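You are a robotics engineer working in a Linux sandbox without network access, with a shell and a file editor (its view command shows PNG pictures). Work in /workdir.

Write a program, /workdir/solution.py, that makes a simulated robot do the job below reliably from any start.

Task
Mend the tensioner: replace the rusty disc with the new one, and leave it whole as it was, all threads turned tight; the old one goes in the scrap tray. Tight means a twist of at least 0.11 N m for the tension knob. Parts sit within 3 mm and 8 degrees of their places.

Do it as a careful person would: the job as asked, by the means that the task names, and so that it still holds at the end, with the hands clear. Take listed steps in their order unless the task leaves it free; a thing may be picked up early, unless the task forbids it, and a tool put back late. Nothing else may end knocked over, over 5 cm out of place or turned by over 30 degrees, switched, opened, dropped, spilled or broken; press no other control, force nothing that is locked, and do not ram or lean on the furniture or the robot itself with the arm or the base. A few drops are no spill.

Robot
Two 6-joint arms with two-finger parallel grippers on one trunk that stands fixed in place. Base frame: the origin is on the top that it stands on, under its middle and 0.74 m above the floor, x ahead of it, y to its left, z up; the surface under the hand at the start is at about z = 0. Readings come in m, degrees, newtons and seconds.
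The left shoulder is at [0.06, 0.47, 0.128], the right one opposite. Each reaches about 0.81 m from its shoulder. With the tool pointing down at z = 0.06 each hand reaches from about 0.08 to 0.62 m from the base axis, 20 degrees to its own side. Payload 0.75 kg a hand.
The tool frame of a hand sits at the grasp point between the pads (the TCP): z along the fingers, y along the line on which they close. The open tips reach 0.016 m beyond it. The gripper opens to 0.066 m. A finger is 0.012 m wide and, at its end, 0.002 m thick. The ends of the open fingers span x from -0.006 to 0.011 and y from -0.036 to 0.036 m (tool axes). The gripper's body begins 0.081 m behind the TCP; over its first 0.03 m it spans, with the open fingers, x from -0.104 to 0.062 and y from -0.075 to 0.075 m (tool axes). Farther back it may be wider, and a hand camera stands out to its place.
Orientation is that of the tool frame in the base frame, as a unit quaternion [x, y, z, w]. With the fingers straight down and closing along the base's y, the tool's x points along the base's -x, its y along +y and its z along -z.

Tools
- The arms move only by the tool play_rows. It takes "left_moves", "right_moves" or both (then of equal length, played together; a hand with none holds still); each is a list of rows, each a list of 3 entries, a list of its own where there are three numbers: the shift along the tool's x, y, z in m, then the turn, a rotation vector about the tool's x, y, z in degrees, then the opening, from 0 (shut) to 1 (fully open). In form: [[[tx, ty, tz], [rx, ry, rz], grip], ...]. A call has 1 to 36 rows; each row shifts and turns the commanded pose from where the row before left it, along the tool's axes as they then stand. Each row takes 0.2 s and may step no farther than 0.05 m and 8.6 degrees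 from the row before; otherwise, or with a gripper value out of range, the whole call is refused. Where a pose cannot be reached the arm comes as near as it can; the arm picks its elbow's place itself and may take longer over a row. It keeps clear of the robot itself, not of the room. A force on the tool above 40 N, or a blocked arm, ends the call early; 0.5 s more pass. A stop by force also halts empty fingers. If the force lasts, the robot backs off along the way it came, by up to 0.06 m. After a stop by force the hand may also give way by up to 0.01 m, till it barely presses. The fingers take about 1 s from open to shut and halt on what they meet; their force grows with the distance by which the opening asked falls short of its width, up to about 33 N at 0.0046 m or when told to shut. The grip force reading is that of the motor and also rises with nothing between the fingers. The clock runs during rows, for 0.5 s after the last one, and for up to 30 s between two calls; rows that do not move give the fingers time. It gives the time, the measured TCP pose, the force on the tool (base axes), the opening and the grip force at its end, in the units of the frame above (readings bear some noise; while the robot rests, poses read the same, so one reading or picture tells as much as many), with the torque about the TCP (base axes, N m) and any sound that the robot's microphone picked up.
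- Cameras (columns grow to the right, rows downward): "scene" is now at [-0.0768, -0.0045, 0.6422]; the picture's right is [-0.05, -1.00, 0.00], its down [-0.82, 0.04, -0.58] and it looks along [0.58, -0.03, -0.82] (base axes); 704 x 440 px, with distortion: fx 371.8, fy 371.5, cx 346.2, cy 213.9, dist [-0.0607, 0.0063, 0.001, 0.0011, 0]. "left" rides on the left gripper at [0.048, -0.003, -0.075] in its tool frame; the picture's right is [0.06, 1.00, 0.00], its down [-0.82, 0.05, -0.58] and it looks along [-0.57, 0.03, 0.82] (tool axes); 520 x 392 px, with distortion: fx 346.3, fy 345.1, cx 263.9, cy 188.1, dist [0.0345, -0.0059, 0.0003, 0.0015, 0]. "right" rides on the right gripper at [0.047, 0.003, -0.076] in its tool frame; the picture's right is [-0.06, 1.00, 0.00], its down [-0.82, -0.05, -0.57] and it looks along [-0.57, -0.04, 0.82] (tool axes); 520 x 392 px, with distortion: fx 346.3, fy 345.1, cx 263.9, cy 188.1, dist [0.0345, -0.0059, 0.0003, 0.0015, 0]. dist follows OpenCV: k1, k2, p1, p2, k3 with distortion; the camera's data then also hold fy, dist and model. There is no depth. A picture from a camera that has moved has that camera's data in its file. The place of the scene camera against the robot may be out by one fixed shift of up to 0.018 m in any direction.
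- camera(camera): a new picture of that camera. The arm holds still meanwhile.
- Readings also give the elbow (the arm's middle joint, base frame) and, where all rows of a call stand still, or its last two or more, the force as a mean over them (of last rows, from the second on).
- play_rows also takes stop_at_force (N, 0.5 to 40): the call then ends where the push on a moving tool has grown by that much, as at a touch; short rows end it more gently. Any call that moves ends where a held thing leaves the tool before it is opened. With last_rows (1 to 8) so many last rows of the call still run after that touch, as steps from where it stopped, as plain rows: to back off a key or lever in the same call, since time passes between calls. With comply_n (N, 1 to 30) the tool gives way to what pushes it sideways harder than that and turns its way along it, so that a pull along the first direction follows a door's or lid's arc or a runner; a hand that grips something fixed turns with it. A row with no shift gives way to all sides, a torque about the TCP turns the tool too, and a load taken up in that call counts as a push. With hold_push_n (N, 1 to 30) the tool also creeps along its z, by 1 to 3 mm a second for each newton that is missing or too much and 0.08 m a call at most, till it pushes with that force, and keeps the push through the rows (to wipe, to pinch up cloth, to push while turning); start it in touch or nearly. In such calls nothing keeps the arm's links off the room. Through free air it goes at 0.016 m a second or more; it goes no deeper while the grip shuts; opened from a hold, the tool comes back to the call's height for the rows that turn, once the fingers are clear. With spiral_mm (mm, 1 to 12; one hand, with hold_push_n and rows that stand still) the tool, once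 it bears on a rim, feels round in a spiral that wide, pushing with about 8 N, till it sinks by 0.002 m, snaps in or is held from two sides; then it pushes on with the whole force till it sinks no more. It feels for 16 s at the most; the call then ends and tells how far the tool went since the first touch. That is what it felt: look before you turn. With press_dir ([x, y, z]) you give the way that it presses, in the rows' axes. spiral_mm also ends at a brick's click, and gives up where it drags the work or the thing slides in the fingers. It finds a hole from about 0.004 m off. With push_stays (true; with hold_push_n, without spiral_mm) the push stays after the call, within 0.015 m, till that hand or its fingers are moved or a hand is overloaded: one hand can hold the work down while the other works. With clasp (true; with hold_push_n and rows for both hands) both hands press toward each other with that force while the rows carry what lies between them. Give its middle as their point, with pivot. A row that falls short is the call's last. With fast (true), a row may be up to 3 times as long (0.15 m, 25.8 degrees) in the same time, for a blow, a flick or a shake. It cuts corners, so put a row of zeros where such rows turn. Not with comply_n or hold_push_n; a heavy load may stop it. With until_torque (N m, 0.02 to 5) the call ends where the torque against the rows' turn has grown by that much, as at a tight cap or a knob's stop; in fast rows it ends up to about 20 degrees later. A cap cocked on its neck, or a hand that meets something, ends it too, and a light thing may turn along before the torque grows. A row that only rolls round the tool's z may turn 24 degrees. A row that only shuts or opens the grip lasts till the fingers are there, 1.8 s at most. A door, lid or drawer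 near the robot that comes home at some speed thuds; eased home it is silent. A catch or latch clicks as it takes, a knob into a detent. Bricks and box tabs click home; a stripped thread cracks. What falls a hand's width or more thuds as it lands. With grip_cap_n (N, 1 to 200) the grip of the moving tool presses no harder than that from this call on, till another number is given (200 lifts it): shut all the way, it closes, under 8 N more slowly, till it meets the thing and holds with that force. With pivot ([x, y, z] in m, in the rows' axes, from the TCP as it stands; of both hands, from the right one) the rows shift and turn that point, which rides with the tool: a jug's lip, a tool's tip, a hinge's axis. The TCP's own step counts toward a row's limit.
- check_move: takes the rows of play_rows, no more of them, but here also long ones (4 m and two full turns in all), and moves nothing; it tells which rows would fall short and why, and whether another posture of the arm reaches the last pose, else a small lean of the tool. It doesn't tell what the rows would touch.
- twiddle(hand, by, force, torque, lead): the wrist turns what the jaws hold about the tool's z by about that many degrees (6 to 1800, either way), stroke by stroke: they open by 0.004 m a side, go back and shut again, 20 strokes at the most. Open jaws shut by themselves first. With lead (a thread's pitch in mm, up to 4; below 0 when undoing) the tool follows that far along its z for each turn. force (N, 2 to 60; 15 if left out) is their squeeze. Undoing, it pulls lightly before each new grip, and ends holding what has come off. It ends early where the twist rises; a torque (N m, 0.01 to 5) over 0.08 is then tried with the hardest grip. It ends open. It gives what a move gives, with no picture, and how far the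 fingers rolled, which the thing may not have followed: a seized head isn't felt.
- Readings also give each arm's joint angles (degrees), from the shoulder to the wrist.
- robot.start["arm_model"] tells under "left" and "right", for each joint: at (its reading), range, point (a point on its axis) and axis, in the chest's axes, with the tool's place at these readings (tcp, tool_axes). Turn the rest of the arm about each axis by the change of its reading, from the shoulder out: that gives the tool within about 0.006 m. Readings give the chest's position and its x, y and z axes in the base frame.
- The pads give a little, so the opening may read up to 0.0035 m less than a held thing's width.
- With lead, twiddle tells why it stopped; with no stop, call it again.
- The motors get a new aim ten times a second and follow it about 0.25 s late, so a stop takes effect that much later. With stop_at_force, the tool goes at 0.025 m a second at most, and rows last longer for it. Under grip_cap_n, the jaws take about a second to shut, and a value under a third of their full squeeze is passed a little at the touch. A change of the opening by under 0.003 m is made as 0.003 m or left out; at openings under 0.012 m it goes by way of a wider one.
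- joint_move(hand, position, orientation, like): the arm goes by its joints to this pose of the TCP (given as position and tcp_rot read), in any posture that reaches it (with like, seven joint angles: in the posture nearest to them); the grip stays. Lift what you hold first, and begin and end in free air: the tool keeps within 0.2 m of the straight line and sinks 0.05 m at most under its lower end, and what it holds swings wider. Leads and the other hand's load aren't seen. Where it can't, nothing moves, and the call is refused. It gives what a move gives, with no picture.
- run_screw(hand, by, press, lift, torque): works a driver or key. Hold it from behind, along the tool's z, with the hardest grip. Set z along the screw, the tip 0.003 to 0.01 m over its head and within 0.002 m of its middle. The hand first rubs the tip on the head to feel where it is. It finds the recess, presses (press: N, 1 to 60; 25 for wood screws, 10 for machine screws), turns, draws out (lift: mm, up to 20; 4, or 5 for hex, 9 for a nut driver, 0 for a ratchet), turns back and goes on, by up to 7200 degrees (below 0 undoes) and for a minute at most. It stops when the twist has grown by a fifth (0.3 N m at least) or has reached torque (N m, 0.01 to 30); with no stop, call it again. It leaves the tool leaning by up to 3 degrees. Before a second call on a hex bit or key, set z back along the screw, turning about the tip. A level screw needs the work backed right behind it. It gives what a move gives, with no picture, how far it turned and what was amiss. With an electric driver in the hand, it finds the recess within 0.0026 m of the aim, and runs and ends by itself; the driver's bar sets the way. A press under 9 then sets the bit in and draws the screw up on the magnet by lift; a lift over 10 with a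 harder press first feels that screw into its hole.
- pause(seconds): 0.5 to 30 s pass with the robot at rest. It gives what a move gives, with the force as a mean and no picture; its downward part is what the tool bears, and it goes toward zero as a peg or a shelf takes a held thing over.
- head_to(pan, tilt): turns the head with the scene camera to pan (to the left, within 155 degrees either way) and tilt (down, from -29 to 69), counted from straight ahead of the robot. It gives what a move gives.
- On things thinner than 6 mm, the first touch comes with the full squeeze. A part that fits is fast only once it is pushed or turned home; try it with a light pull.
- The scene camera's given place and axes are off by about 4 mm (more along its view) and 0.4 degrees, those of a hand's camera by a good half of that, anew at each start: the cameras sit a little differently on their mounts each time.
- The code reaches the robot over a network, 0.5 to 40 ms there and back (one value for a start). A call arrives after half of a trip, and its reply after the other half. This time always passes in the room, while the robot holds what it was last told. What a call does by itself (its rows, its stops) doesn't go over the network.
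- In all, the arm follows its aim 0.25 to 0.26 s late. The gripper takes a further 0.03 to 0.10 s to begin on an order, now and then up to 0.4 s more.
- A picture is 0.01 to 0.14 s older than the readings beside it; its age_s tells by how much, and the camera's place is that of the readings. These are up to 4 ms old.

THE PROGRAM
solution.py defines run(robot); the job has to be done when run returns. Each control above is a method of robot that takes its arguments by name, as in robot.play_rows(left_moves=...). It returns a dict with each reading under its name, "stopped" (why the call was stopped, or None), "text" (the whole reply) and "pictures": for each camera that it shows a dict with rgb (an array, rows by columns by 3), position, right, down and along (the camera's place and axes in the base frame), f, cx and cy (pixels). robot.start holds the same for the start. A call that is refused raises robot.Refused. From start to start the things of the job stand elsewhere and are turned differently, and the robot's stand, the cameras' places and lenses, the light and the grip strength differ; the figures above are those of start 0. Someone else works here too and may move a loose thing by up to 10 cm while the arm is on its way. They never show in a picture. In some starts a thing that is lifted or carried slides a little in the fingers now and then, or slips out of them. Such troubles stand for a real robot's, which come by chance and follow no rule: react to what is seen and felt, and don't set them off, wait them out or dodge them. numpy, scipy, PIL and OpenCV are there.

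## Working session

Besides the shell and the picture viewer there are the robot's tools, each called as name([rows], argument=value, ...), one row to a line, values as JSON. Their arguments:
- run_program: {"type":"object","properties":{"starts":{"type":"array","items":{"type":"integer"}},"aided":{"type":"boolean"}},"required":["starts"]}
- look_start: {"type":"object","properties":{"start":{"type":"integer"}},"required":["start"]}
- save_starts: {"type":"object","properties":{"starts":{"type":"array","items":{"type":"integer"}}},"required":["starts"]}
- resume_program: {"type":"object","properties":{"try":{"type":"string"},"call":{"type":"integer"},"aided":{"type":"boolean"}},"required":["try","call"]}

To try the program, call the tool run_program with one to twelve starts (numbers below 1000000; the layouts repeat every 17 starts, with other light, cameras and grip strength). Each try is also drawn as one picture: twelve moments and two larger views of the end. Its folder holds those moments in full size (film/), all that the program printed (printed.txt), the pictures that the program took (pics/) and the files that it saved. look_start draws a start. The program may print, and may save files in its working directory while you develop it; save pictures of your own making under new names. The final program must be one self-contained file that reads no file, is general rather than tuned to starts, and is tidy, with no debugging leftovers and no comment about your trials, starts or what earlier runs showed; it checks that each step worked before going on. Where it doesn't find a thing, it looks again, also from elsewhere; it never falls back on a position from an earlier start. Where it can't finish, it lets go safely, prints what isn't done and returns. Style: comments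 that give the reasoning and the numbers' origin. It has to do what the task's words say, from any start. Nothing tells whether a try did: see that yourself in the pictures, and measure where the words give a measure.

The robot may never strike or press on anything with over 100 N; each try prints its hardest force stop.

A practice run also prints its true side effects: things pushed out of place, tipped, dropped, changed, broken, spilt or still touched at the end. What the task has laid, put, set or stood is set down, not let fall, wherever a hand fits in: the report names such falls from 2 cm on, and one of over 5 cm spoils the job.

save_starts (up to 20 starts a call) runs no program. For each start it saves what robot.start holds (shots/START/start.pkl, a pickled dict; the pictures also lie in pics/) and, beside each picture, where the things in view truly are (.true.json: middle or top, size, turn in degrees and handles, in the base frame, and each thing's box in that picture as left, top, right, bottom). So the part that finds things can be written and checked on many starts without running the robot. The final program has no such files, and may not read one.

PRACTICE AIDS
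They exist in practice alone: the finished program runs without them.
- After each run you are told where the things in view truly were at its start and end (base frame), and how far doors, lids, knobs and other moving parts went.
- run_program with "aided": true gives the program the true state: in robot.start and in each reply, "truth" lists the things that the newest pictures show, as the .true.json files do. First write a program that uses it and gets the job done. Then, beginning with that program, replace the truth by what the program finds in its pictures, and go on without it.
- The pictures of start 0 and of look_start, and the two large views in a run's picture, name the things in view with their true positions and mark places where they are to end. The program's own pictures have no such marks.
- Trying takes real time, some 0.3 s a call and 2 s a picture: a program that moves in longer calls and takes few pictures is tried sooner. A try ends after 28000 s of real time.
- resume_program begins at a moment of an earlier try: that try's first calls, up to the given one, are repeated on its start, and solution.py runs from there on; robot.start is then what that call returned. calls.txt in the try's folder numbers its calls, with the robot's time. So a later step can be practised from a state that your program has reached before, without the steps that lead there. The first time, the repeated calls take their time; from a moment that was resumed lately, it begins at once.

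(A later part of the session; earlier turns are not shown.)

```bash
cd /workdir && cat dev/x21.py && cat src/c_arm.py
```

```text
def run(robot):
    job=Job(robot); JOB[0]=job; job.survey(); h=job.right
    h.opening_to(30*MM)
    top=hand_at(job.on_post(POST_TOP),22*MM)
    out=top[:3,3]-h.shoulder; rad=unit(out*[1,1,0]); tan=np.cross(UP,rad); B=np.array([rad,tan,UP])
    for k in range(16):
        for mode in ('old','new'):
            job.travel(h,raised(top,14*MM)); n=len(LOG)
            if mode=='old': h.settle(top,0.8*MM)
            else: h.settle(top,np.array([0.55,0.55,1.5])*MM,8)
            n=len(LOG)-n; a=h.tool[:3,3].copy(); depth=(5 if k%2 else 12)*MM; f=(4,4,3,4)[k%4]
            if mode=='old':
                h.move(raised(top,-depth),pace=1.3*MM,free=False,rest=False,stop_at_force=f)
            else: h.dip(depth,f)
            dbg('RES',mode,depth/MM,f,n,int(bool(h.reply['stopped'])),*(B@(a-top[:3,3])/MM),*(B@(h.tool[:3,3]-top[:3,3])/MM),*(B@h.force))
# ---------------------------------------------------------------------------
# Moving: the joints are soft and have friction, so each trails its command by
# an angle that depends on the way it turns. That lag is learnt on the way and
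# added to the commands.
# ---------------------------------------------------------------------------
FULL_OPENING = 66 * MM
DOWNWARD = np.diag([-1.0, 1.0, -1.0])    # tool axes in an upright thing's frame
DRIVEN = [0, 1, 3, 4, 5, 6]              # the six real joints among the seven listed
# Per joint, from commanded against read angles: half the width of its dead
# band, and how its middle shifts per metre that the hand is farther out than 0.3 m.
DEAD_BAND = np.array([0.18, 1.05, 0.38, 0.17, 0.22, 0.25]) * DEG
SAG = np.array([0, -3.5, 0.9, 0, 0, 0]) * DEG
REACH = 0.565                            # level, from the shoulder: the elbow is then bent by 35 degrees
MAST = 0.178                             # from the mast's axis: check_move's 0.169, and the command's lead
BEARS = 4.5                              # N; a free hand reads up to about 3


class Hitch(Exception):
    """Something did not go as planned; the step may be tried again."""


class Arm:
    def __init__(self, robot, side):
        self.robot, self.side = robot, side
        model, chest = robot.start["arm_model"][side], np.array(robot.start["chest position"])
        self.zero = np.radians(model["at"])[DRIVEN]
        self.points = np.array(model["point"])[DRIVEN] + chest
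        self.axes = unit(np.array(model["axis"])[DRIVEN])
        self.home = pose(model["tcp"] + chest, Rotation.from_matrix(np.transpose(model["tool_axes"])).as_matrix())
        self.shoulder = self.points[1]
        # The true hand is turned about its TCP and shifted against the readings.
        self.skew, self.shift = np.eye(3), np.zeros(3)
        # Per joint: the middle and half width of its dead band, and their covariance.
        self.lag = np.c_[np.zeros(6), DEAD_BAND]
        self.doubt = np.tile(np.diag([0.25 * DEG, 0.07 * DEG]) ** 2, (6, 1, 1))
        self.barred = []                  # the wrist's places where it fell short
        self.note(robot.start)
        self.aim, self.opening = self.read, 1.0

    def note(self, reply):
        def value(name):
            return reply[f"{self.side}_{name}"]
        self.reply = reply
        self.read = pose(value("position"), Rotation.from_quat(value("tcp_rot")).as_matrix())
        self.joints = self.solve(self.read, np.radians(value("joint angles"))[DRIVEN])
        self.width = value("grip_width")
        self.force, self.torque = np.array(value("contact_force")), np.array(value("ft_torque"))

    @property
    def tool(self):
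        """Where the hand truly is."""
        return pose(self.read[:3, 3] + self.shift, self.skew @ self.read[:3, :3])

    def as_read(self, frame):
        return pose(frame[:3, 3] - self.shift, self.skew.T @ frame[:3, :3])

    def forward(self, joints):
        """The tool's pose and the Jacobian at some joint angles."""
        frame, lines = np.eye(4), []
        for point, axis, angle in zip(self.points, self.axes, joints - self.zero):
            lines.append((apply(frame, point), frame[:3, :3] @ axis))
            axes = cv2.Rodrigues(axis * angle)[0]
            frame = frame @ pose(point - axes @ point, axes)
        frame = frame @ self.home
        origins, axes = np.moveaxis(lines, 1, 0)
        return frame, np.c_[np.cross(axes, frame[:3, 3] - origins), axes].T

    def solve(self, frame, joints):
        for _ in range(25):
            now, jacobian = self.forward(joints)
            miss = np.r_[frame[:3, 3] - now[:3, 3], rotvec(frame[:3, :3] @ now[:3, :3].T)]
            if np.abs(miss).max() < 1e-5:
                break
            step = np.linalg.solve(jacobian.T @ jacobian + 1e-6 * np.eye(6), jacobian.T @ miss)
            joints = joints + np.clip(step, -0.3, 0.3)
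        return joints

    def wrist(self, tool):
        return apply(tool @ inv(self.home), self.points[4])

    def stretch(self, goal):
        """From shoulder to wrist: 0.606 m with the arm straight, 0.57 with the elbow at 40 degrees."""
        return np.linalg.norm(self.wrist(goal) - self.shoulder)

    def eased(self, goal):
        """A pose on the way, leaning outward as far as it takes to keep the elbow bent."""
        axis = unit(np.cross(goal[:3, 3] - self.shoulder, UP))
        for angle in np.arange(20) * DEG:
            leaning = pose(goal[:3, 3], turn(*(angle * axis)) @ goal[:3, :3])
            if self.stretch(leaning) < 0.572:
                break
        return leaning

    def spare(self, points):
        """How far places for the wrist lie within reach, with the arm's line clear of the head's mast."""
        out = (points - self.shoulder)[..., :2]
        passes = np.abs(unit(out) @ [-self.shoulder[1], self.shoulder[0]])
        barred = [apart(points, place) - 15 * MM for place in self.barred]
        return np.min([REACH - np.linalg.norm(out, axis=-1), passes - MAST, *barred], 0)

    def command(self, joints, way=0):
        """The pose to command so that the joints come to these angles, turning this way."""
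        out = apart(self.forward(joints)[0][:3, 3], self.shoulder) - 0.3
        return self.forward(joints + SAG * out + self.lag[:, 0] + way * self.lag[:, 1])[0]

    def play(self, rows, **options):
        """Play rows; False if one of the options stopped them."""
        for first in range(0, len(rows), 36):
            self.note(self.robot.play_rows(**{f"{self.side}_moves": rows[first:first + 36]}, **options))
            stopped, short = self.reply["stopped"], "out of reach" in self.reply["text"]
            if stopped and "row's line" in stopped:
                self.rewind(rows[first + int(re.search(r"row (\d+)", stopped)[1]) - 1:])
            elif stopped or short:
                # Other stops set the command to the measured pose; out of reach it is only guessed.
                # Such guesses end up in the lag, so that is cut back to what a joint shows by itself.
                self.lag[:, 0] = np.clip(self.lag[:, 0], -0.6 * DEG, 0.6 * DEG)
                self.aim = self.read if stopped else self.command(self.joints)
                self.doubt[:, 0, 0] += ((0.15 if stopped else 0.6) * DEG) ** 2
            if short:
                self.barred.append(self.wrist(self.tool))
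            if short or (stopped and ("limit" in stopped or "block" in stopped)):
                raise Hitch(f"the {self.side} arm did not get through")
            if stopped:
                return False
        return True

    def rewind(self, rows):
        """After a touch in the first of some rows, the command lies on its line, abreast of the tool."""
        for shift, spin, _ in reversed(rows):
            self.aim = self.aim @ inv(pose(shift, turn(*np.radians(spin))))
        way = self.aim[:3, :3] @ rows[0][0]
        self.aim = pose(way * ((self.read - self.aim)[:3, 3] @ way) / (way @ way + 1e-12)) @ self.aim

    def rows_to(self, goal):
        """Rows that take the command to a pose."""
        shift, spin = apply(inv(self.aim), goal[:3, 3]), rotvec(inv(self.aim) @ goal)
        count = int(max(np.linalg.norm(shift) / 0.049, np.linalg.norm(spin) / (8.5 * DEG))) + 1
        self.aim = goal
        return [[(turn(*(-spin * k / count)) @ shift / count).tolist(), (spin / count / DEG).tolist(), self.opening]
                for k in range(count)]

    def move(self, *goals, pace=35 * MM, free=True, rest=True, **options):
        """Go straight from goal to goal, by pace a row at most.

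        free: nothing is touched, so what is missing at the end is lag to learn.
        rest: end in the middle of the dead band, where the joints do not creep.
        """
        if max(map(self.stretch, goals)) > 0.59:
            raise Hitch(f"a place is too far for the {self.side} arm")
        rows, joints, here = [], self.joints, self.read
        for goal in map(self.as_read, goals):
            shift, spin = (goal - here)[:3, 3], rotvec(inv(here) @ goal)
            count = int(1.5 * max(np.linalg.norm(shift) / pace, np.linalg.norm(spin) / (7.5 * DEG))) + 2
            for part in np.linspace(0, 1, count + 1)[1:]:
                ahead = self.solve(between(here, goal, part * part * (3 - 2 * part)), joints)   # eased
                way = np.clip((ahead - joints) / (0.02 * DEG), -1, 1)
                joints = ahead
                rows += self.rows_to(self.command(joints, way))
            here = goal
        rows += self.still() + (self.rows_to(self.command(joints)) if rest else [])
        travel = np.linalg.norm((here - self.read)[:3, 3])
        self.doubt += np.diag([0.02 * DEG + travel * 0.8 * DEG, 0.005 * DEG + travel * 0.3 * DEG]) ** 2
        if self.play(rows, **options) and free:
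            for k in np.flatnonzero(np.abs(way) > 0.9):        # a Kalman step for each joint that ran
                seen = np.array([1, way[k]])
                gain = self.doubt[k] @ seen / (seen @ self.doubt[k] @ seen + (0.14 * DEG) ** 2)
                self.lag[k] += gain * np.clip(joints[k] - self.joints[k], -1 * DEG, 1 * DEG)
                self.doubt[k] -= np.outer(gain, seen @ self.doubt[k])
        dbg("       move", self.side[0], len(rows), self.miss(goals[-1]) / MM, "F", self.force, "" if free else "*")  # DBG

    def miss(self, goal):
        return (goal - self.tool)[:3, 3]

    def settle(self, goal, within=1 * MM, tries=4):
        """Go to a pose in free air and correct until the readings agree. After some tries, 3 mm will do."""
        for tolerance in [within] * tries + [3 * MM] * 4:
            if np.linalg.norm(self.miss(goal) / tolerance) < 1:
                return
            self.move(goal, pace=15 * MM)
        raise Hitch(f"the {self.side} hand does not come to its place")

    def press(self, goal):
        """Go slowly down to a pose; True if the hand then bears on something."""
        self.move(goal, pace=4 * MM, free=False, rest=False)
        return self.force[2] > BEARS

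    def feel(self, goal):
        """Creep down to a pose, or to a light touch: at 6 mm a second, the late stop adds little force."""
        self.move(goal, pace=1.3 * MM, free=False, rest=False, stop_at_force=4)

    def dip(self, depth, force):
        """Sink by a depth, or to a touch, turning the shoulder alone.

        That is about level with the hand, and friction holds the other joints still,
        so the hand hardly strays. At 6 mm a second, the late stop adds little force.
        """
        down = np.eye(6)[1] / -self.forward(self.joints)[1][2, 1]        # joint angles per metre
        rows = []
        for step in np.linspace(0, depth, int(depth / (1.2 * MM)) + 1)[1:]:
            rows += self.rows_to(self.command(self.joints + step * down, np.sign(down)))
        self.play(rows + self.still() + self.rows_to(self.command(self.joints + depth * down)), stop_at_force=force)

    def lean(self, offset=np.zeros(3)):
        """Rows that aim at an offset from where the arm is, inside the dead band.

        A blocked arm then pushes with about 0.7 N a millimetre; a free one only creeps.
        """
        return self.rows_to(self.command(self.solve(pose(offset) @ self.read, self.joints)))

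    def still(self, count=1):
        return [[[0, 0, 0], [0, 0, 0], self.opening]] * count

    def rolling(self, angle, pace=23.5 * DEG):
        """Rows that turn about the tool's own axis; positive is clockwise seen from above."""
        count = int(abs(angle) / pace) + 1
        self.aim = self.aim @ pose(axes=turn(z=angle))
        return [[[0, 0, 0], [0, 0, angle / count / DEG], self.opening]] * count

    def opening_to(self, width):
        """A row that lasts until the fingers are there."""
        self.opening = min(width / FULL_OPENING, 1.0)
        return self.still()
```

```bash
cd /workdir && cat src/d_job.py
```

```text
# ---------------------------------------------------------------------------
# The job
# ---------------------------------------------------------------------------
TRIES = 6                # of each step
ROLL_END = 168 * DEG     # the wrist rolls 175 degrees either way
STROKE = ROLL_END / np.pi * PITCH        # how far a roll from end to end moves the knob
LIGHT = 12               # N: a grip in which the knob can shift, so that it does not drag the deck
TWIST = 0.19             # N m: the 0.11 asked for, with room for the wrist's friction and the reading's noise
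# Places for the fingertips, in the deck's frame: to calibrate each hand with
# the whole deck in view, and to see the strip that the deck hides from the head.
VIEWS = {"right": np.array([(-30, 0, 180), (-15, 20, 145), (-20, -30, 140)]) * MM,
         "left": np.array([(-20, 75, 150), (0, 100, 140)]) * MM}
BEHIND = np.array([(50, -90, 140), (50, 10, 140)]) * MM
YAWS = np.array([0, 30, -30, 60, -60, 88, -88]) * DEG    # of the hand against the deck, in the order of liking
LEANS = np.array([0, 10, -10, 20, -20]) * DEG            # about the line on which the jaws close
HEAD_TURNS = [(0, 56), (-18, 50), (18, 50)]          # pan and tilt, for a second look at the table


class Job:
    def __init__(self, robot):
        self.robot = robot
        self.right, self.left = self.hands = Hand(robot, "right"), Hand(robot, "left")
        self.scene_gains = white_balance(robot.start["pictures"]["scene"]["rgb"])
        self.scene_shift = np.zeros(3)
        self.head_turns = 0
        self.calibrated = set()
        self.deck = self.post = self.stand = self.mat_end = None
        self.mat = self.free = self.tray = None          # maps on GRID
        # The knob is held on the wrist's axis, so that a roll turns it on the spot.
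        # A disc bears on its thin rim alone, which needs 3 mm of finger below it.
        self.knob = Part("knob", KNOB, None, KNOB_SEAT, 3.5 * MM, ahead=0)
        self.cup = Part("spring cup", CUP, "not mat", CUP_SEAT, 4 * MM)
        self.old = Part("rusty disc", DISC, "rust", DISC_SEAT, -0.5 * MM)
        self.new = Part("new disc", DISC, "not mat", DISC_SEAT, -1 * MM)
        self.new.on_post = False
        self.parts = self.knob, self.cup, self.old, self.new
        self.knob_height = KNOB_SEAT

    # -- the tensioner and the table -----------------------------------------
    def scene(self):
        """A picture from the head, with the hands out of its way."""
        for hand in self.hands:
            self.withdraw(hand)
        data = self.robot.camera(camera="scene")["pictures"]["scene"]
        return Picture(data, pose(self.scene_shift) @ given_frame(data), self.scene_gains)

    def move_scene(self, picture, offset):
        """Correct the head camera's place, which is given only to 18 mm."""
        self.scene_shift = self.scene_shift + offset
        picture.frame = pose(offset) @ picture.frame

    def turn_head(self):
        pan, down = HEAD_TURNS[self.head_turns % len(HEAD_TURNS)]
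        self.head_turns += 1
        self.robot.head_to(pan=pan, tilt=down)

    def on_post(self, height):
        """The deck's frame, moved to the post that is worked on and up it."""
        return self.deck @ pose((0, POST_Y[self.post], height))

    def view_from(self, hand, place):
        """A hand's picture from a place over the deck."""
        self.travel(hand, hand.eased(hand_at(pose(apply(self.deck, place), turn(z=heading(self.deck))), 0)))
        return hand.look()

    def calibrate(self, hand):
        """Find how a hand is turned and shifted against its readings, from views of the deck.

        Returns how far the hand sees the deck from where it is believed to be,
        and how rusty the posts' discs look.
        """
        skews, rust = [], []
        for place in VIEWS[hand.side]:
            picture = self.view_from(hand, place)
            seen = search_deck(picture, self.post, heading(self.deck))
            if seen is None:
                continue
            rust.append(rust_shares(picture, seen))
            skews.append(self.deck[:3, :3] @ seen[:3, :3].T @ hand.skew)
            in_view = apply(inv(hand.tool), seen[:3, 3])
            # The skew is 2 to 6 degrees: much more means that the deck has been turned.
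            if np.linalg.norm(rotvec(skews[-1])) > 9 * DEG:
                raise Hitch("the tensioner is not where it was")
            hand.skew = Rotation.from_matrix(skews).mean().as_matrix()
            offset = apply(hand.tool, in_view) - self.deck[:3, 3]
            hand.shift[2] -= offset[2]
            dbg("  skew", hand.side, rotvec(skews[-1]) / DEG, hand.shift / MM, offset / MM, rust[-1])  # DBG
        if not skews or np.linalg.norm(offset[:2]) > 30 * MM:
            raise Hitch("the tensioner is not where it was")
        self.calibrated.add(hand.side)
        return offset * [1, 1, 0], np.mean(rust, 0)

    def survey(self):
        """Find the deck, its rusty disc, the tray, the free parts of the mat and the new disc."""
        picture = self.scene()
        seen = search_deck(picture, self.post)
        if seen is None:
            raise Hitch("the tensioner is not in sight")
        self.deck = grounded(seen)
        self.move_scene(picture, (self.deck - seen)[:3, 3])
        offset, rust = self.calibrate(self.right)
        # From here on, places are those that the right hand sees.
        self.deck = pose(offset) @ self.deck
        self.move_scene(picture, offset)
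        if self.post is None:
            if rust.max() < 0.3:
                raise Hitch("no rusty disc is seen")
            self.post = int(rust.argmax())
            self.knob.colour = KNOB_COLOURS[self.post]
        green, _ = from_above(picture, "mat", MAT_TOP)
        self.mat = outline(green)
        if not self.mat.any():
            raise Hitch("the mat is not in sight")
        self.mat_end = GRID[self.mat][:, 0].max()
        self.free = depth_inside(green | (depth_inside(self.mat) < 8 * MM))      # from things on the mat
        red = outline(from_above(picture, "red", (TRAY_FLOOR + TRAY_RIM) / 2)[0])
        self.tray = depth_inside(red) - depth_inside(~red)                       # from its wall, inward
        if self.new.place is None:
            spots = self.candidates(picture, self.new)
            self.new.place, self.new.lost = (spots[0], False) if spots else (None, True)
        dbg("  survey", self.deck[:3, 3], rotvec(self.deck) / DEG, "new", self.new.lost or self.new.place[:3, 3])  # DBG

    def track_deck(self, picture):
        """Correct the deck's pose from a close picture: it slides easily."""
        knobs = knob_seats(self.post, self.knob_height if self.knob.on_post else None)
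        # A deck that lies with an end on something may also sink.
        sinks = tilt(self.deck) > 1 * DEG
        slack = np.r_[3 * MM, 3 * MM, (0.1 + 0.4 * sinks) * MM, 0.2 * sinks * DEG, 0, 2 * DEG]
        deck, good, share = fit(picture, deck_shape(knobs), self.deck, slack, 12)
        colours = [picture.share(apply(deck, ring_points([(11 * MM, 12 * MM)]) + seat), colour)
                   for colour, seat in knob_seats(self.post)]
        dbg("  deck", (deck @ inv(self.deck) @ self.on_post(POST_TOP) - self.on_post(POST_TOP))[:3, 3] / MM, rotvec(inv(self.deck) @ deck) / DEG, good, round(share, 2), np.round(colours, 1))  # DBG
        if good < 20 or share < 0.22 or any(colour < 0.4 for colour in colours):
            raise Hitch("the tensioner is not where it was")
        self.deck = deck

    # -- the loose parts -----------------------------------------------------
    def loose(self, but=None):
        return [part for part in self.parts
                if part is not but and not (part.on_post or part.lost) and part.place is not None]

    def candidates(self, picture, part):
        """Poses at which a picture may show a part that lies about, best first."""
        def spots(level, area):
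            colour = part.colour if coloured else "not mat red"
            found = round_spots(picture, colour, part.radius, level + part.rings[:, 1].mean(), area)
            return [pose((*spot[:2], level if look_up(self.mat, spot) else 0)) for spot in found]

        box, *stacks = (apply(self.deck, hull) for hull in deck_hull())
        for stack in stacks:
            picture.cover(stack, margin=1)
        # On the white deck and on the table beside the mat, only a coloured part stands out.
        top, coloured = self.on_post(2 * DECK_HALF[2])[2, 3], part.colour != "not mat"
        on_deck = spots(top, box_distance(self.deck, GRID + (top - 10 * MM) * UP) == 0) if coloured else []
        picture.cover(box, margin=1)
        area = depth_inside(~self.mat) < (90 if coloured else 10) * MM
        for other in self.loose(part):
            area &= apart(GRID, other.place[:3, 3]) > other.radius + part.radius - 3 * MM
        if coloured:
            return spots(MAT_TOP, area) + on_deck
        # The new disc starts on a stand and may fall back on it. Empty, the stand looks much like a part.
        if self.stand is None:
            return spots(STAND_TOP if part is self.new else MAT_TOP, area)
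        by_stand = apart(GRID, self.stand) < 18 * MM
        return (spots(STAND_TOP, by_stand) if part is self.new else []) + spots(MAT_TOP, area & ~by_stand)

    def sight(self, hand, part, frame, reach, least=0.3):
        """A frame, moved to where a hand's picture shows a part near it; None if that is not there.

        least: the share of its outline that must show; twice as much of a disc's sharp rim.
        """
        found, good, share = fit(hand.look(), part.shape, upright(frame), part.slack(6 * MM, 6 * MM), reach)
        dbg("  seen", part.name, found[2, 3] / MM, (found - frame)[:3, 3] / MM, good, round(share, 2))  # DBG
        seen = good >= 10 and share > least * (2 if part.rings is DISC else 1)
        return pose(found[:3, 3], frame[:3, :3]) if seen else None

    def look_closer(self, part, spot):
        """A part's pose as a hand sees it over a spot; None if it is not there or cannot be got at."""
        hand = self.nearest(part, spot)
        if hand is None:
            return None
        frame = self.approach(hand, part, spot, LEANS)
        self.ready(hand)
        hand.opening_to(FULL_OPENING)
        self.travel(hand, hand.eased(raised(part.grasp(frame), 90 * MM)))
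        return self.sight(hand, part, frame, 24)

    def search(self, part):
        """Find a part that is not where it should be: on the post, from the head, from behind the deck."""
        post = self.on_post(0)[:3, 3]
        last = post if part.place is None else part.place[:3, 3]
        # What went missing at the post is most likely still on it. Taking it off will tell.
        part.tried_post = not part.tried_post and part.place is not None and apart(last, post) < 25 * MM
        if part.tried_post:
            part.on_post, part.lost = True, False
            return
        for place in (None, *BEHIND):
            self.ready(self.right)
            picture = self.scene() if place is None else self.view_from(self.right, place)
            for spot in sorted(self.candidates(picture, part), key=lambda spot: apart(spot[:3, 3], last)):
                found = self.look_closer(part, spot)
                if found is not None:
                    part.place, part.lost = upright(found), False
                    return
        raise Hitch(f"the {part.name} is not in sight or not in reach")

    # -- moving about --------------------------------------------------------
    def clearance(self, tool, width, part=None, on_deck=False):
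        """The hand's least distance from deck, tray and other parts, and from the card behind the mat."""
        points = apply(tool, hand_points(width))
        gaps = [(stack_distance if on_deck else deck_distance)(self.deck, points)]
        if self.mat_end is not None:
            # The card's foot is 30 mm or more behind the mat, and it leans back by 30 degrees.
            gaps.append(self.mat_end + 25 * MM + 0.45 * points[:, 2] - points[:, 0])
            gaps.append(np.maximum(np.abs(look_up(self.tray, points)), points[:, 2] - TRAY_RIM))
        for other in self.loose(part):
            beside = apart(points, other.place[:3, 3]) - other.radius
            gaps.append(np.maximum(beside, points[:, 2] - other.place[2, 3] - other.height))
        return np.min(gaps)

    def room(self, hand, part, frame):
        """The less of a hand's clearance and its reach to spare, with a part at a frame between its jaws."""
        tool = hand.holding_at(frame) if hand.held is part else part.grasp(frame)
        on_deck = frame[2, 3] > MAT_TOP + 1.5 * DECK_HALF[2]
        lean = tilt(tool @ pose(axes=DOWNWARD))
        spare = hand.spare(hand.wrist(tool)) - 1.4 * MM * lean / DEG      # check_move: leaning, it needs more room
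        return min(self.clearance(tool, 2 * part.radius + WIDE_GAP, part, on_deck), spare)

    def approach(self, hand, part, place, leans=(0,)):
        """A frame at a part's place, turned so that a hand has room there; it leans no more than it must."""
        x, y, _ = place[:3, 3] - hand.shoulder
        options = []
        for lean, yaw in itertools.product(leans, heading(self.deck) + YAWS):
            if abs(np.arctan2(y, x) - yaw) < ROLL_END - 5 * DEG:
                frame = pose(place[:3, 3], turn(z=yaw) @ turn(y=lean))
                room = self.room(hand, part, frame)
                options.append(((min(room, 5 * MM), -abs(lean), min(room, 12 * MM)), frame))
        return max(options, key=lambda option: option[0])[1]

    def best_room(self, hand, part, place, leans=(0,)):
        return self.room(hand, part, self.approach(hand, part, place, leans))

    def nearest(self, part, place, first=None):
        """A hand that can grip a part at a place, if need be leaning; None if neither can."""
        hands = sorted(self.hands, key=lambda hand: hand is not first)
        rooms = [min(self.best_room(hand, part, place, LEANS), 4 * MM) for hand in hands]
        return hands[np.argmax(rooms)] if max(rooms) > 0.5 * MM else None

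    def safe_height(self):
        """Of the TCP, with the fingertips and what they hold well over the knobs."""
        top = 0.15 if self.deck is None else apply(self.deck, np.concatenate(deck_hull()))[:, 2].max()
        return top + TIP + 16 * MM

    def travel(self, hand, goal):
        """Go to a pose: low, but over pegs, tray and parts, where the way is free; else over the knobs."""
        part = hand.held
        for height in (TIP + 55 * MM, self.safe_height()):
            up, over = (hand.eased(raised(end, max(height - end[2, 3], 0))) for end in (hand.tool, goal))
            way = [between(up, over, share) for share in np.linspace(0, 1, 12)]
            if min(self.clearance(tool, hand.width, part) for tool in way) > 15 * MM:
                break
        corners = [corner for corner, end in ((up, hand.tool), (over, goal)) if (corner - end)[2, 3] > 3 * MM]
< truncated lines 263-397 >
...    cost -= np.minimum(np.minimum(spare, depth_inside(self.mat)), 100 * MM)
        spots, cost, free, spare = (chart[::2, ::5] for chart in (GRID, cost, free, spare))
        # The hands disagree by some millimetres, so reach comes first. Then room:
        # right over the knobs the gripper's body has just 6 mm.
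        for reach, need in np.array([(10, 10), (10, 5), (3, 3)]) * MM:
            good = free & (spare > reach)
            for spot in spots[good][cost[good].argsort()] + MAT_TOP * UP:
                if all(self.best_room(hand, part, pose(spot)) > need for hand in hands):
                    return self.approach(hands[0], part, pose(spot))
        raise Hitch(f"there is no room for the {part.name}")

    def set_down(self, hand, place):
        """Lower the held part onto a place and let go; False if it meets something else first."""
        part = hand.held
        hand.move(hand.holding_at(raised(place, 8 * MM)), pace=12 * MM)
        if hand.force[2] > 2 * BEARS or hand.touch_down(hand.holding_at(place)) > 8 * MM:
            return False
        part.place = pose(hand.load[:3, 3])
        hand.let_go()
        hand.move(raised(hand.tool, 40 * MM), pace=15 * MM)
        return True

    def park(self, hand, *others):
        """Stand the held part on the mat, where this hand or others will take it up again."""
        part = hand.held
        place = self.free_spot(part, (hand, *others))
        dbg("  park", part.name, place[:3, 3], heading(place) / DEG)  # DBG
        self.travel(hand, hand.holding_at(raised(place, 30 * MM)))
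        hand.check_load(hand.look())
        if not self.set_down(hand, place):
            self.free = np.minimum(self.free, apart(GRID, place[:3, 3]))
            raise Hitch(f"something lies where the {part.name} was to stand")
        found = self.sight(hand, part, part.place, 12)
        if found is None:
            raise part.miss_at(part.place, "does not stand where it was put")
        part.place = found

    def scrap(self, hand):
        """Lay the held disc into the tray, as far as can be from its walls and from the deck."""
        part = hand.held
        room = np.minimum(self.tray, deck_distance(self.deck, GRID + TRAY_RIM * UP) - 8 * MM)
        if room.max() < 20 * MM:
            raise Hitch("the tray is not in sight")
        place = self.approach(hand, part, pose(GRID[room > room.max() - 2 * MM].mean(0) + TRAY_FLOOR * UP))
        self.travel(hand, hand.holding_at(raised(place, 45 * MM)))
        picture = hand.look()
        picture.cover(apply(hand.load, ring_points(part.rings)))
        # Seen at a slant, a wall hides the mat behind it; so the way down is checked at the rim's height too.
        floor = apply(place, ring_points([(26 * MM, 0), (22 * MM, TRAY_RIM - TRAY_FLOOR)], 32))
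        dbg("  tray", place[:3, 3], heading(place) / DEG, self.room(hand, part, place), picture.share(floor, "pink"))  # DBG
        if not (picture.share(floor, "pink") > 0.85 and self.set_down(hand, place)):
            raise Hitch("the tray is not where it was")
        picture = hand.look()
        face = picture.share(apply(part.place, ring_points([(9 * MM, 1 * MM)])), "rust")
        around = picture.share(apply(part.place, ring_points([(21 * MM, 0)])), "pink")
        dbg("  in tray", face, around)  # DBG
        if not (face > 0.3 and around > 0.5):
            raise part.miss_at(part.place, "is not in the tray")

    # -- onto the post -------------------------------------------------------
    def thread_on(self):
        """Get the post into the held part's hole.

        The hole's play, under 1 mm, is about as much as the hand strays. A firm
        push beside it, as in the robot's own spiral, can tip a part in the jaws.
        So the hand only touches lightly, and aims anew after each miss.
        """
        hand, part = self.right, self.right.held
        # Beside the hole a part stops within 2 mm of the top; the knob meets its thread 5 mm down.
        need = (3.6 if part is self.knob else 5.5) * MM
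        for miss in range(12):
            self.travel(hand, hand.holding_at(self.on_post(POST_TOP + 18 * MM)))
            picture = hand.look()
            self.track_deck(picture)
            hand.check_load(picture)
            # The aims spread like a sunflower's seeds, to 1 mm, in case the camera is out by that much.
            top = self.on_post(POST_TOP) @ pose(turn(z=2.4 * miss)[0] * 0.3 * MM * np.sqrt(miss))
            hand.settle(hand.holding_at(top @ pose(4 * MM * UP)), 0.8 * MM)
            inside = hand.holding_at(top @ pose(-8 * MM * UP))
            hand.feel(inside)
            dbg("  probe", part.name, self.sunk() / MM)  # DBG
            if 2 * MM < self.sunk() < need:
                hand.press(inside)
                dbg("  pressed", self.sunk() / MM, hand.force)  # DBG
            if self.sunk() > need:
                part.on_post = True
                # The post now says best where the part is in the hand.
                hand.in_hand[:2, 3] = apply(inv(hand.tool), self.on_post(POST_TOP - self.sunk())[:3, 3])[:2]
                return
        raise Hitch(f"the {part.name} does not find the post")

    def put_on(self, hand):
        """Slide the held part down the post to its seat."""
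        part = hand.held
        self.thread_on()
        for _ in range(5):
            lower = POST_TOP - self.sunk() - 12 * MM
            if lower > part.seat and hand.press(hand.holding_at(self.on_post(lower))):
                hand.play(hand.lean())                     # it binds: ease off and go on
        above = hand.touch_down(hand.holding_at(self.on_post(part.seat)))
        dbg("  seated", part.name, self.sunk() / MM, (POST_TOP - part.seat) / MM)  # DBG
        if above > 3 * MM:
            self.lift_clear(part)                          # it may be askew or beside the post: start afresh
            raise Hitch(f"the {part.name} does not go down to its seat")
        hand.let_go()
        hand.move(hand_at(self.on_post(POST_TOP), 24 * MM), pace=15 * MM)
        if part is self.cup and not spring_seen(hand.look(), self.on_post(CUP_SEAT)):
            raise Hitch("the spring is not seen in its cup")

    # -- the knob ------------------------------------------------------------
    def see_knob(self):
        """From over the post, measure the knob's height on it, to about 1 mm."""
        picture, middle = self.over_post(self.knob), self.on_post((KNOB_SEAT + KNOB_FREE) / 2)
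        frame, good, _ = fit(picture, self.knob.shape, middle, np.r_[0.3 * MM, 0.3 * MM, 5 * MM, 0, 0, 0], 10)
        dbg("  knob height", apply(inv(self.deck), frame[:3, 3])[2] / MM, good)  # DBG
        if good < 12:
            raise self.knob.miss_at(middle, "is not on the post")
        self.knob_height = np.clip(apply(inv(self.deck), frame[:3, 3])[2], KNOB_SEAT, KNOB_FREE)

    def grip_knob(self, roll, force=GRIP):
        """See where the knob is, centre the open jaws on it at a roll of the wrist and shut them."""
        hand = self.right
        if self.face_deck():
            self.track_deck(hand.look())
        else:
            hand.move(self.knob.grasp(self.on_post(self.knob_height)), pace=15 * MM)
        knob = self.on_post(self.knob_height)
        if roll is not None:
            hand.play(hand.rolling(roll - hand.joints[5]))
        axes = hand.tool[:3, :3]
        along_post = turn(*np.cross(axes[:, 2], -self.deck[:3, 2])) @ axes
        hand.settle(pose(self.knob.grasp(knob)[:3, 3], along_post), 1.2 * MM, 3)
        hand.grip(self.knob, knob, force)

    def is_fast(self):
        """A light pull tells whether the held knob is on its thread."""
        hand = self.right
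        hand.play(hand.lean(7 * MM * self.deck[:3, 2]) + hand.still(2))
        dbg("  pull", hand.force)  # DBG
        if hand.force[2] > -BEARS:
            hand.move(hand.tool @ pose(-2.5 * MM * UP), free=False, rest=False)
        fast = hand.force[2] < -BEARS
        if fast:
            hand.play(hand.lean())
        return fast

    def unscrew(self):
        """Turn the knob off its thread, and keep hold of it."""
        hand = self.right
        self.see_knob()
        for _ in range(14):
            self.grip_knob(ROLL_END)
            hand.play(hand.lean(1.5 * MM * self.deck[:3, 2]) + hand.rolling(-2 * ROLL_END))
            self.knob_height = min(self.knob_height + STROKE, KNOB_FREE)
            dbg("  stroke", hand.reply["time"], self.knob_height / MM, hand.force, hand.width)  # DBG
            if self.knob_height == KNOB_FREE and not self.is_fast():
                return
            hand.let_go()
        raise Hitch("the knob does not come off")

    def set_on(self, hand):
        """Stand the held knob on the start of its thread."""
        self.thread_on()
        self.knob_height = KNOB_FREE
        hand.let_go()                                      # it rights itself, and is gripped anew for turning

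    def twist_holds(self):
        """Creep on with the hardest grip until the twist is reached; False if it does not build up.

        On its seat, the knob's twist grows by about 0.006 N m a degree.
        """
        hand, twists = self.right, []
        hand.play(hand.lean(), grip_cap_n=33)
        while len(twists) < 16 and hand.joints[5] < ROLL_END + 2 * DEG:
            hand.play(hand.rolling(2.5 * DEG) + hand.still(2))
            twists.append(hand.torque[2])
            dbg("    twist", hand.joints[5] / DEG, hand.torque, hand.force, hand.width)  # DBG
            if len(twists) >= 3 and not 0.06 < np.mean(twists[-3:]) < TWIST:
                return np.mean(twists[-3:]) >= TWIST
        return False

    def tighten(self):
        """Turn the knob down, stroke by stroke, until it is tight."""
        hand = self.right
        for _ in range(12):
            near = self.knob_height < KNOB_SEAT + 1.5 * STROKE
            self.grip_knob(-ROLL_END, GRIP if near else LIGHT)
            hand.play(hand.lean(-3 * MM * self.deck[:3, 2]))             # a slight push lets the thread catch
            while hand.joints[5] < ROLL_END - 20 * DEG:
                if hand.play(hand.rolling(ROLL_END - hand.joints[5], (8 if near else 23.5) * DEG), until_torque=0.1):
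                    break
                dbg("  torque stop", hand.joints[5] / DEG, hand.torque)  # DBG
                if self.twist_holds():
                    hand.let_go()
                    self.face_deck()
                    return
            self.knob_height = max(self.knob_height - STROKE, KNOB_SEAT)
            dbg("  stroke", hand.reply["time"], self.knob_height / MM, hand.force, hand.torque, hand.width)  # DBG
            hand.let_go()
        raise Hitch("the knob does not get tight")

    # -- the steps -----------------------------------------------------------
    def free_new_disc(self):
        """If the deck lies on the new disc or too near it, slide the deck away by its knob."""
        hand = self.right
        for _ in range(3):
            if self.new.lost:
                self.search(self.new)
            dbg("  room at new disc", self.best_room(hand, self.new, self.new.place))  # DBG
            frame = self.approach(hand, self.new, self.new.place)
            if self.clearance(self.new.grasp(frame), 2 * self.new.radius + WIDE_GAP, self.new) > 3 * MM:
                return
            away = -np.sign(apply(inv(self.deck), frame[:3, 3])[1]) * unit(self.deck[:3, 1] * [1, 1, 0])
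            self.see_knob()
            self.grip_knob(None)
            # The soft arm trails by about 12 mm under this drag.
            hand.move(pose(36 * MM * away) @ hand.tool, pace=4 * MM, free=False, rest=False)
            hand.let_go()
            self.new.place = None
            self.survey()
        raise Hitch("the new disc cannot be got at")

    def bring(self, part, hand, put):
        """Get a part into a hand and put it somewhere.

        If that hand cannot grip it upright, the part is first stood where it can.
        """
        if part.lost:
            self.search(part)
        if not (hand is self.right if part.on_post else self.best_room(hand, part, part.place) > 2 * MM):
            helper = self.right if part.on_post else self.nearest(part, part.place, hand)
            if helper is None:
                raise part.miss_at(part.place, "cannot be got at")
            self.pick(helper, part, LEANS)
            self.park(helper, hand)
        self.pick(hand, part)
        put(hand)

    def scrap_old(self):
        """A disc that has slipped into the tray is laid down anew, unless the wall is in the fingers' way."""
        old = self.old
        if old.lost:
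            self.search(old)
        in_tray = not old.on_post and look_up(self.tray, old.place[:3, 3]) > 0
        if not in_tray or self.best_room(self.left, old, old.place) > 2 * MM:
            self.bring(old, self.left, self.scrap)

    def fasten(self):
        """Put the knob back and tighten it. One that is tight too high up is cocked, and has to come off again."""
        if self.knob.on_post:
            self.see_knob()
        else:
            self.bring(self.knob, self.right, self.set_on)
        self.tighten()
        self.see_knob()
        if self.knob_height > KNOB_SEAT + 2.5 * MM:
            raise self.knob.miss_at(self.on_post(self.knob_height), "does not sit at its height")

    def make_safe(self):
        """Free the hands without dropping or dragging anything, and take them clear."""
        for hand in self.hands:
            if hand.opening == 0 and (hand.held is None or hand.held.on_post):
                hand.let_go()
            if hand.held:
                self.rise(hand)
                self.park(hand)
            self.withdraw(hand)

    def persist(self, step, survey=True):
        """Try a step until it works, looking at everything anew after each hitch."""
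        for attempt in range(TRIES):
            try:
                if attempt and survey:
                    self.make_safe()
                    if attempt > 1:
                        self.turn_head()
                    self.survey()
                step()
                return True
            except (Hitch, self.robot.Refused) as hitch:
                print(f"Hitch: {hitch}.")
                dbg("HITCH", hitch)  # DBG
        return False

    def steps(self):
        right = self.right
        return [
            ("find the tensioner and the parts", self.survey),
            ("free the new disc", self.free_new_disc),
            ("take the knob off", lambda: self.bring(self.knob, right, self.park)),
            ("take the cup and spring off", lambda: self.bring(self.cup, right, self.park)),
            ("put the rusty disc in the tray", self.scrap_old),
            ("put the new disc on", lambda: self.bring(self.new, right, self.put_on)),
            ("put the cup and spring back", lambda: self.bring(self.cup, right, self.put_on)),
            ("put the knob back and tighten it", self.fasten),
        ]
```

```bash
cd /workdir && cat src/a_head.py src/c_hand.py src/z_run.py
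```

```text
"""Mend the yarn tensioner: swap its rusty disc for the new one.

The tensioner is a white deck with four posts. On each sit two discs, a cup with
a spring in it, and a threaded knob. The right hand unscrews the knob over the
rusty disc and stands knob and cup on the mat. The rusty disc goes by way of the
mat to the left hand, on whose side the scrap tray is. Then the new disc, the cup
and the knob go onto the post, and the knob is turned tight.

Things are found by fitting outlines of known size to pictures: first to the
head's, then, for the last millimetres, to the hand's own. Each step checks its
result by sight, grip width or force. After a hitch the hands are freed, the
table is surveyed anew, and the step is tried again.
"""
import itertools
import re

import cv2
import numpy as np
from scipy.spatial.transform import Rotation

MM = 0.001
DEG = np.pi / 180
UP = np.array([0.0, 0.0, 1.0])
inv = np.linalg.inv

# ---------------------------------------------------------------------------
# Sizes of the kit, measured in calibrated pictures. A part's frame has its
# origin in the middle of its underside; the deck's y runs along the posts.
# ---------------------------------------------------------------------------
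MAT_TOP = 9 * MM
DECK_HALF = np.array([40, 125, 15]) * MM
DECK_EDGE = 4 * MM                                # radius of its rounded edges
POST_Y = np.array([90, 30, -30, -90]) * MM
KNOB_COLOURS = ("orange", "purple", "teal", "brown")   # in the order of POST_Y
POST_TOP = 84 * MM                                # heights over the deck's foot
DISC_SEAT, CUP_SEAT, KNOB_SEAT = 46 * MM, 48 * MM, 73 * MM
KNOB_FREE = 79 * MM                               # the knob at the end of its thread
PITCH = 1 * MM
STAND_TOP = 19 * MM                               # where the spare disc lies
TRAY_FLOOR, TRAY_RIM = 13 * MM, 29 * MM

# Round parts as rings of (radius, height).
KNOB = np.array([(12.45, 0), (13.25, 12.8), (10.5, 16.7)]) * MM
DISC = np.array([(10.25, 0), (15, 4)]) * MM
# The cup's wall mirrors the mat, so it is known by its rim and the spring in it.
CUP = np.array([(9.7, 11), (6.8, 24.2)]) * MM

# The fingertips: how far beyond the TCP, and their middle along the tool's x.
TIP, PAD = 15.35 * MM, 3.3 * MM

# Colours after white balance: ranges of hue (degrees), saturation and value.
COLOURS = {
    "mat": ((115, 170), (0.17, 1), (0.07, 9)),
    "white": ((0, 360), (0, 0.2), (0.27, 9)),
    "orange": ((15, 40), (0.55, 1), (0.2, 9)),
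    "purple": ((250, 300), (0.25, 1), (0.15, 9)),
    "teal": ((168, 205), (0.3, 1), (0.13, 9)),
    "brown": ((8, 40), (0.35, 1), (0.13, 9)),
    "rust": ((5, 32), (0.45, 1), (0.1, 9)),
    "red": ((345, 372), (0.45, 1), (0.12, 9)),
    "pink": ((335, 372), (0.12, 1), (0.12, 9)),       # the red tray where it shines
}


def unit(v):
    return v / np.linalg.norm(v, axis=-1, keepdims=True)


def turn(x=0.0, y=0.0, z=0.0):
    """Rotation matrix of a rotation vector in radians."""
    return Rotation.from_rotvec([x, y, z]).as_matrix()


def rotvec(matrix):
    return Rotation.from_matrix(matrix[:3, :3]).as_rotvec()


def pose(at=(0, 0, 0), axes=np.eye(3)):
    frame = np.eye(4)
    frame[:3, :3], frame[:3, 3] = axes, at
    return frame


def apply(frame, points):
    return np.asarray(points) @ frame[:3, :3].T + frame[:3, 3]


def raised(frame, height):
    return pose(frame[:3, 3] + height * UP, frame[:3, :3])


def heading(frame):
    """Turn of a frame about the vertical, read from its y axis."""
    return np.arctan2(-frame[0, 1], frame[1, 1])


def upright(frame):
    return pose(frame[:3, 3], turn(z=heading(frame)))


def tilt(frame):
    return np.arccos(np.clip(frame[2, 2], -1, 1))


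def between(start, end, part):
    """The pose a part of the way from one pose to another."""
    spin = rotvec(inv(start) @ end)
    return pose(start[:3, 3] + part * (end - start)[:3, 3], start[:3, :3] @ turn(*(part * spin)))


def apart(a, b):
    """Level distance between points."""
    return np.linalg.norm((a - b)[..., :2], axis=-1)


# ---------------------------------------------------------------------------
# A hand with its camera, and the parts that it handles.
# ---------------------------------------------------------------------------
GRIP = 22                # N: firm, as the parts are hard
GAP = 9 * MM             # by so much the open jaws are wider than a part on the post
WIDE_GAP = 12 * MM       # and than a loose one, whose place is less sure


def given_frame(data):
    axes = np.transpose([data["right"], data["down"], data["along"]])
    return pose(data["position"], Rotation.from_matrix(axes).as_matrix())


def hand_at(frame, tips, ahead=0.0):
    """The tool pose over an upright frame, fingertips at a height, its axis at tool x = ahead."""
    return frame @ pose((ahead, 0, tips + TIP), DOWNWARD)


class Part:
    """A loose part: how it looks, where it sits on the post and how it is held."""

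    def __init__(self, name, rings, colour, seat, tips, ahead=PAD):
        self.name, self.rings, self.colour, self.seat = name, rings, colour, seat
        self.tips = tips              # height of the fingertips over its underside
        self.ahead = ahead            # its axis along the tool's x
        self.radius, self.height = rings.max(0)
        self.on_post = True
        self.place = None             # its pose, or where it was last known, while it is off the post
        self.lost = False             # it went missing, and has to be found again
        self.tried_post = False       # since it was last held, it has been sought on the post

    @property
    def shape(self):
        return round_shape(self.rings, self.colour, "mat" if self.colour == "not mat" else "not " + self.colour)

    def grasp(self, frame):
        return hand_at(frame, self.tips, self.ahead)

    def slack(self, along_x, along_y):
        """For fit(). A disc's sharp rim also tells its height, by its size; the other outlines are too ragged."""
        return np.r_[along_x, along_y, (2 if self.rings is DISC else 0.4) * MM, 0, 0, 0]

    def miss_at(self, frame, how):
        """Note that it is not at a place; returns the hitch to raise."""
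        self.place, self.lost, self.on_post = pose(frame[:3, 3]), True, False
        return Hitch(f"the {self.name} {how}")

    def fills(self, width):
        """Whether jaws this wide hold it; the pads give by up to 3.5 mm."""
        return -3.6 * MM < width - 2 * self.radius < 1.5 * MM


class Hand(Arm):
    def __init__(self, robot, side):
        self.held = self.in_hand = None
        super().__init__(robot, side)
        data = robot.start["pictures"][side]
        self.gains = white_balance(data["rgb"])
        # The camera sits some millimetres off its given place; the fingers in its picture tell where.
        given = inv(self.read) @ given_frame(data)
        slack = np.r_[[5 * MM] * 3, [0.2 * DEG] * 3]
        tool, _, _ = fit(Picture(data, given, self.gains), finger_shape(self.width), pose(), slack, 20)
        self.mount = inv(tool) @ given

    def look(self):
        data = self.robot.camera(camera=self.side)["pictures"][self.side]
        picture = Picture(data, self.tool @ self.mount, self.gains)
        hide_fingers(picture, self.tool, self.width)
        keep(self, data)  # DBG
        return picture

    def play(self, rows, **options):
        done, part = super().play(rows, **options), self.held
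        if part and ("left the tool" in self.reply["text"] or not part.fills(self.width)):
            self.held = None
            raise part.miss_at(self.load, "slipped")
        return done

    @property
    def load(self):
        """The held part's pose."""
        return self.tool @ self.in_hand

    def holding_at(self, frame):
        """The tool pose that brings the held part to a frame."""
        return frame @ inv(self.in_hand)

    def grip(self, part, frame, force=GRIP):
        """Shut the jaws on a part that stands at a frame."""
        self.play(self.opening_to(0) * 2, grip_cap_n=force)
        dbg("  grip", part.name, self.reply["time"], self.miss(part.grasp(frame)) / MM, "w", self.width, "F", self.force)  # DBG
        if not part.fills(self.width):
            raise part.miss_at(frame, "is not between the jaws")
        part.tried_post = False
        ahead, _, depth = apply(inv(self.tool), frame[:3, 3])
        self.held, self.in_hand = part, pose((ahead, 0, depth), DOWNWARD)         # the jaws centre it

    def let_go(self):
        width = 2 * self.held.radius + GAP if self.held else max(self.width + 3 * MM, 34 * MM)
        self.held = None
        self.play(self.lean() + self.opening_to(width))

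    def check_load(self, picture):
        """See where the held part sits between the jaws: it may have slid."""
        frame, good, share = fit(picture, self.held.shape, self.load, self.held.slack(2 * MM, 0.1 * MM), 10)
        dbg("  in hand", self.in_hand[:3, 3] / MM, (inv(self.tool) @ frame)[:3, 3] / MM, good, round(share, 2))  # DBG
        if good >= 12 and share > 0.33:
            self.in_hand = inv(self.tool) @ frame

    def touch_down(self, goal):
        """Lower the hand until it bears, and ease off. Returns how far above the goal that was."""
        for beyond in (1.5 * MM, 4 * MM, 7 * MM):
            if self.press(raised(goal, -beyond)):
                break
        self.play(self.lean())
        dbg("  touch", self.miss(goal) / MM, "F", self.force)  # DBG
        return -self.miss(goal)[2]


def run(robot):
    job = Job(robot)
    job = start_job(job)  # DBG
    undone, stuck = [], False
    for name, step in job.steps():
        if skip(job, [n for n, _ in job.steps()].index(name)): continue  # DBG
        if stuck or not job.persist(step):
            undone.append(name)
            # Once the rusty disc is off the post, the tensioner can be put together wherever it lies.
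            stuck = stuck or step != job.scrap_old or job.old.on_post
    if not job.persist(job.make_safe, survey=False):
        undone.append("take the hands clear")
    print("Not done: " + "; ".join(undone) + "." if undone else "Done.")
```

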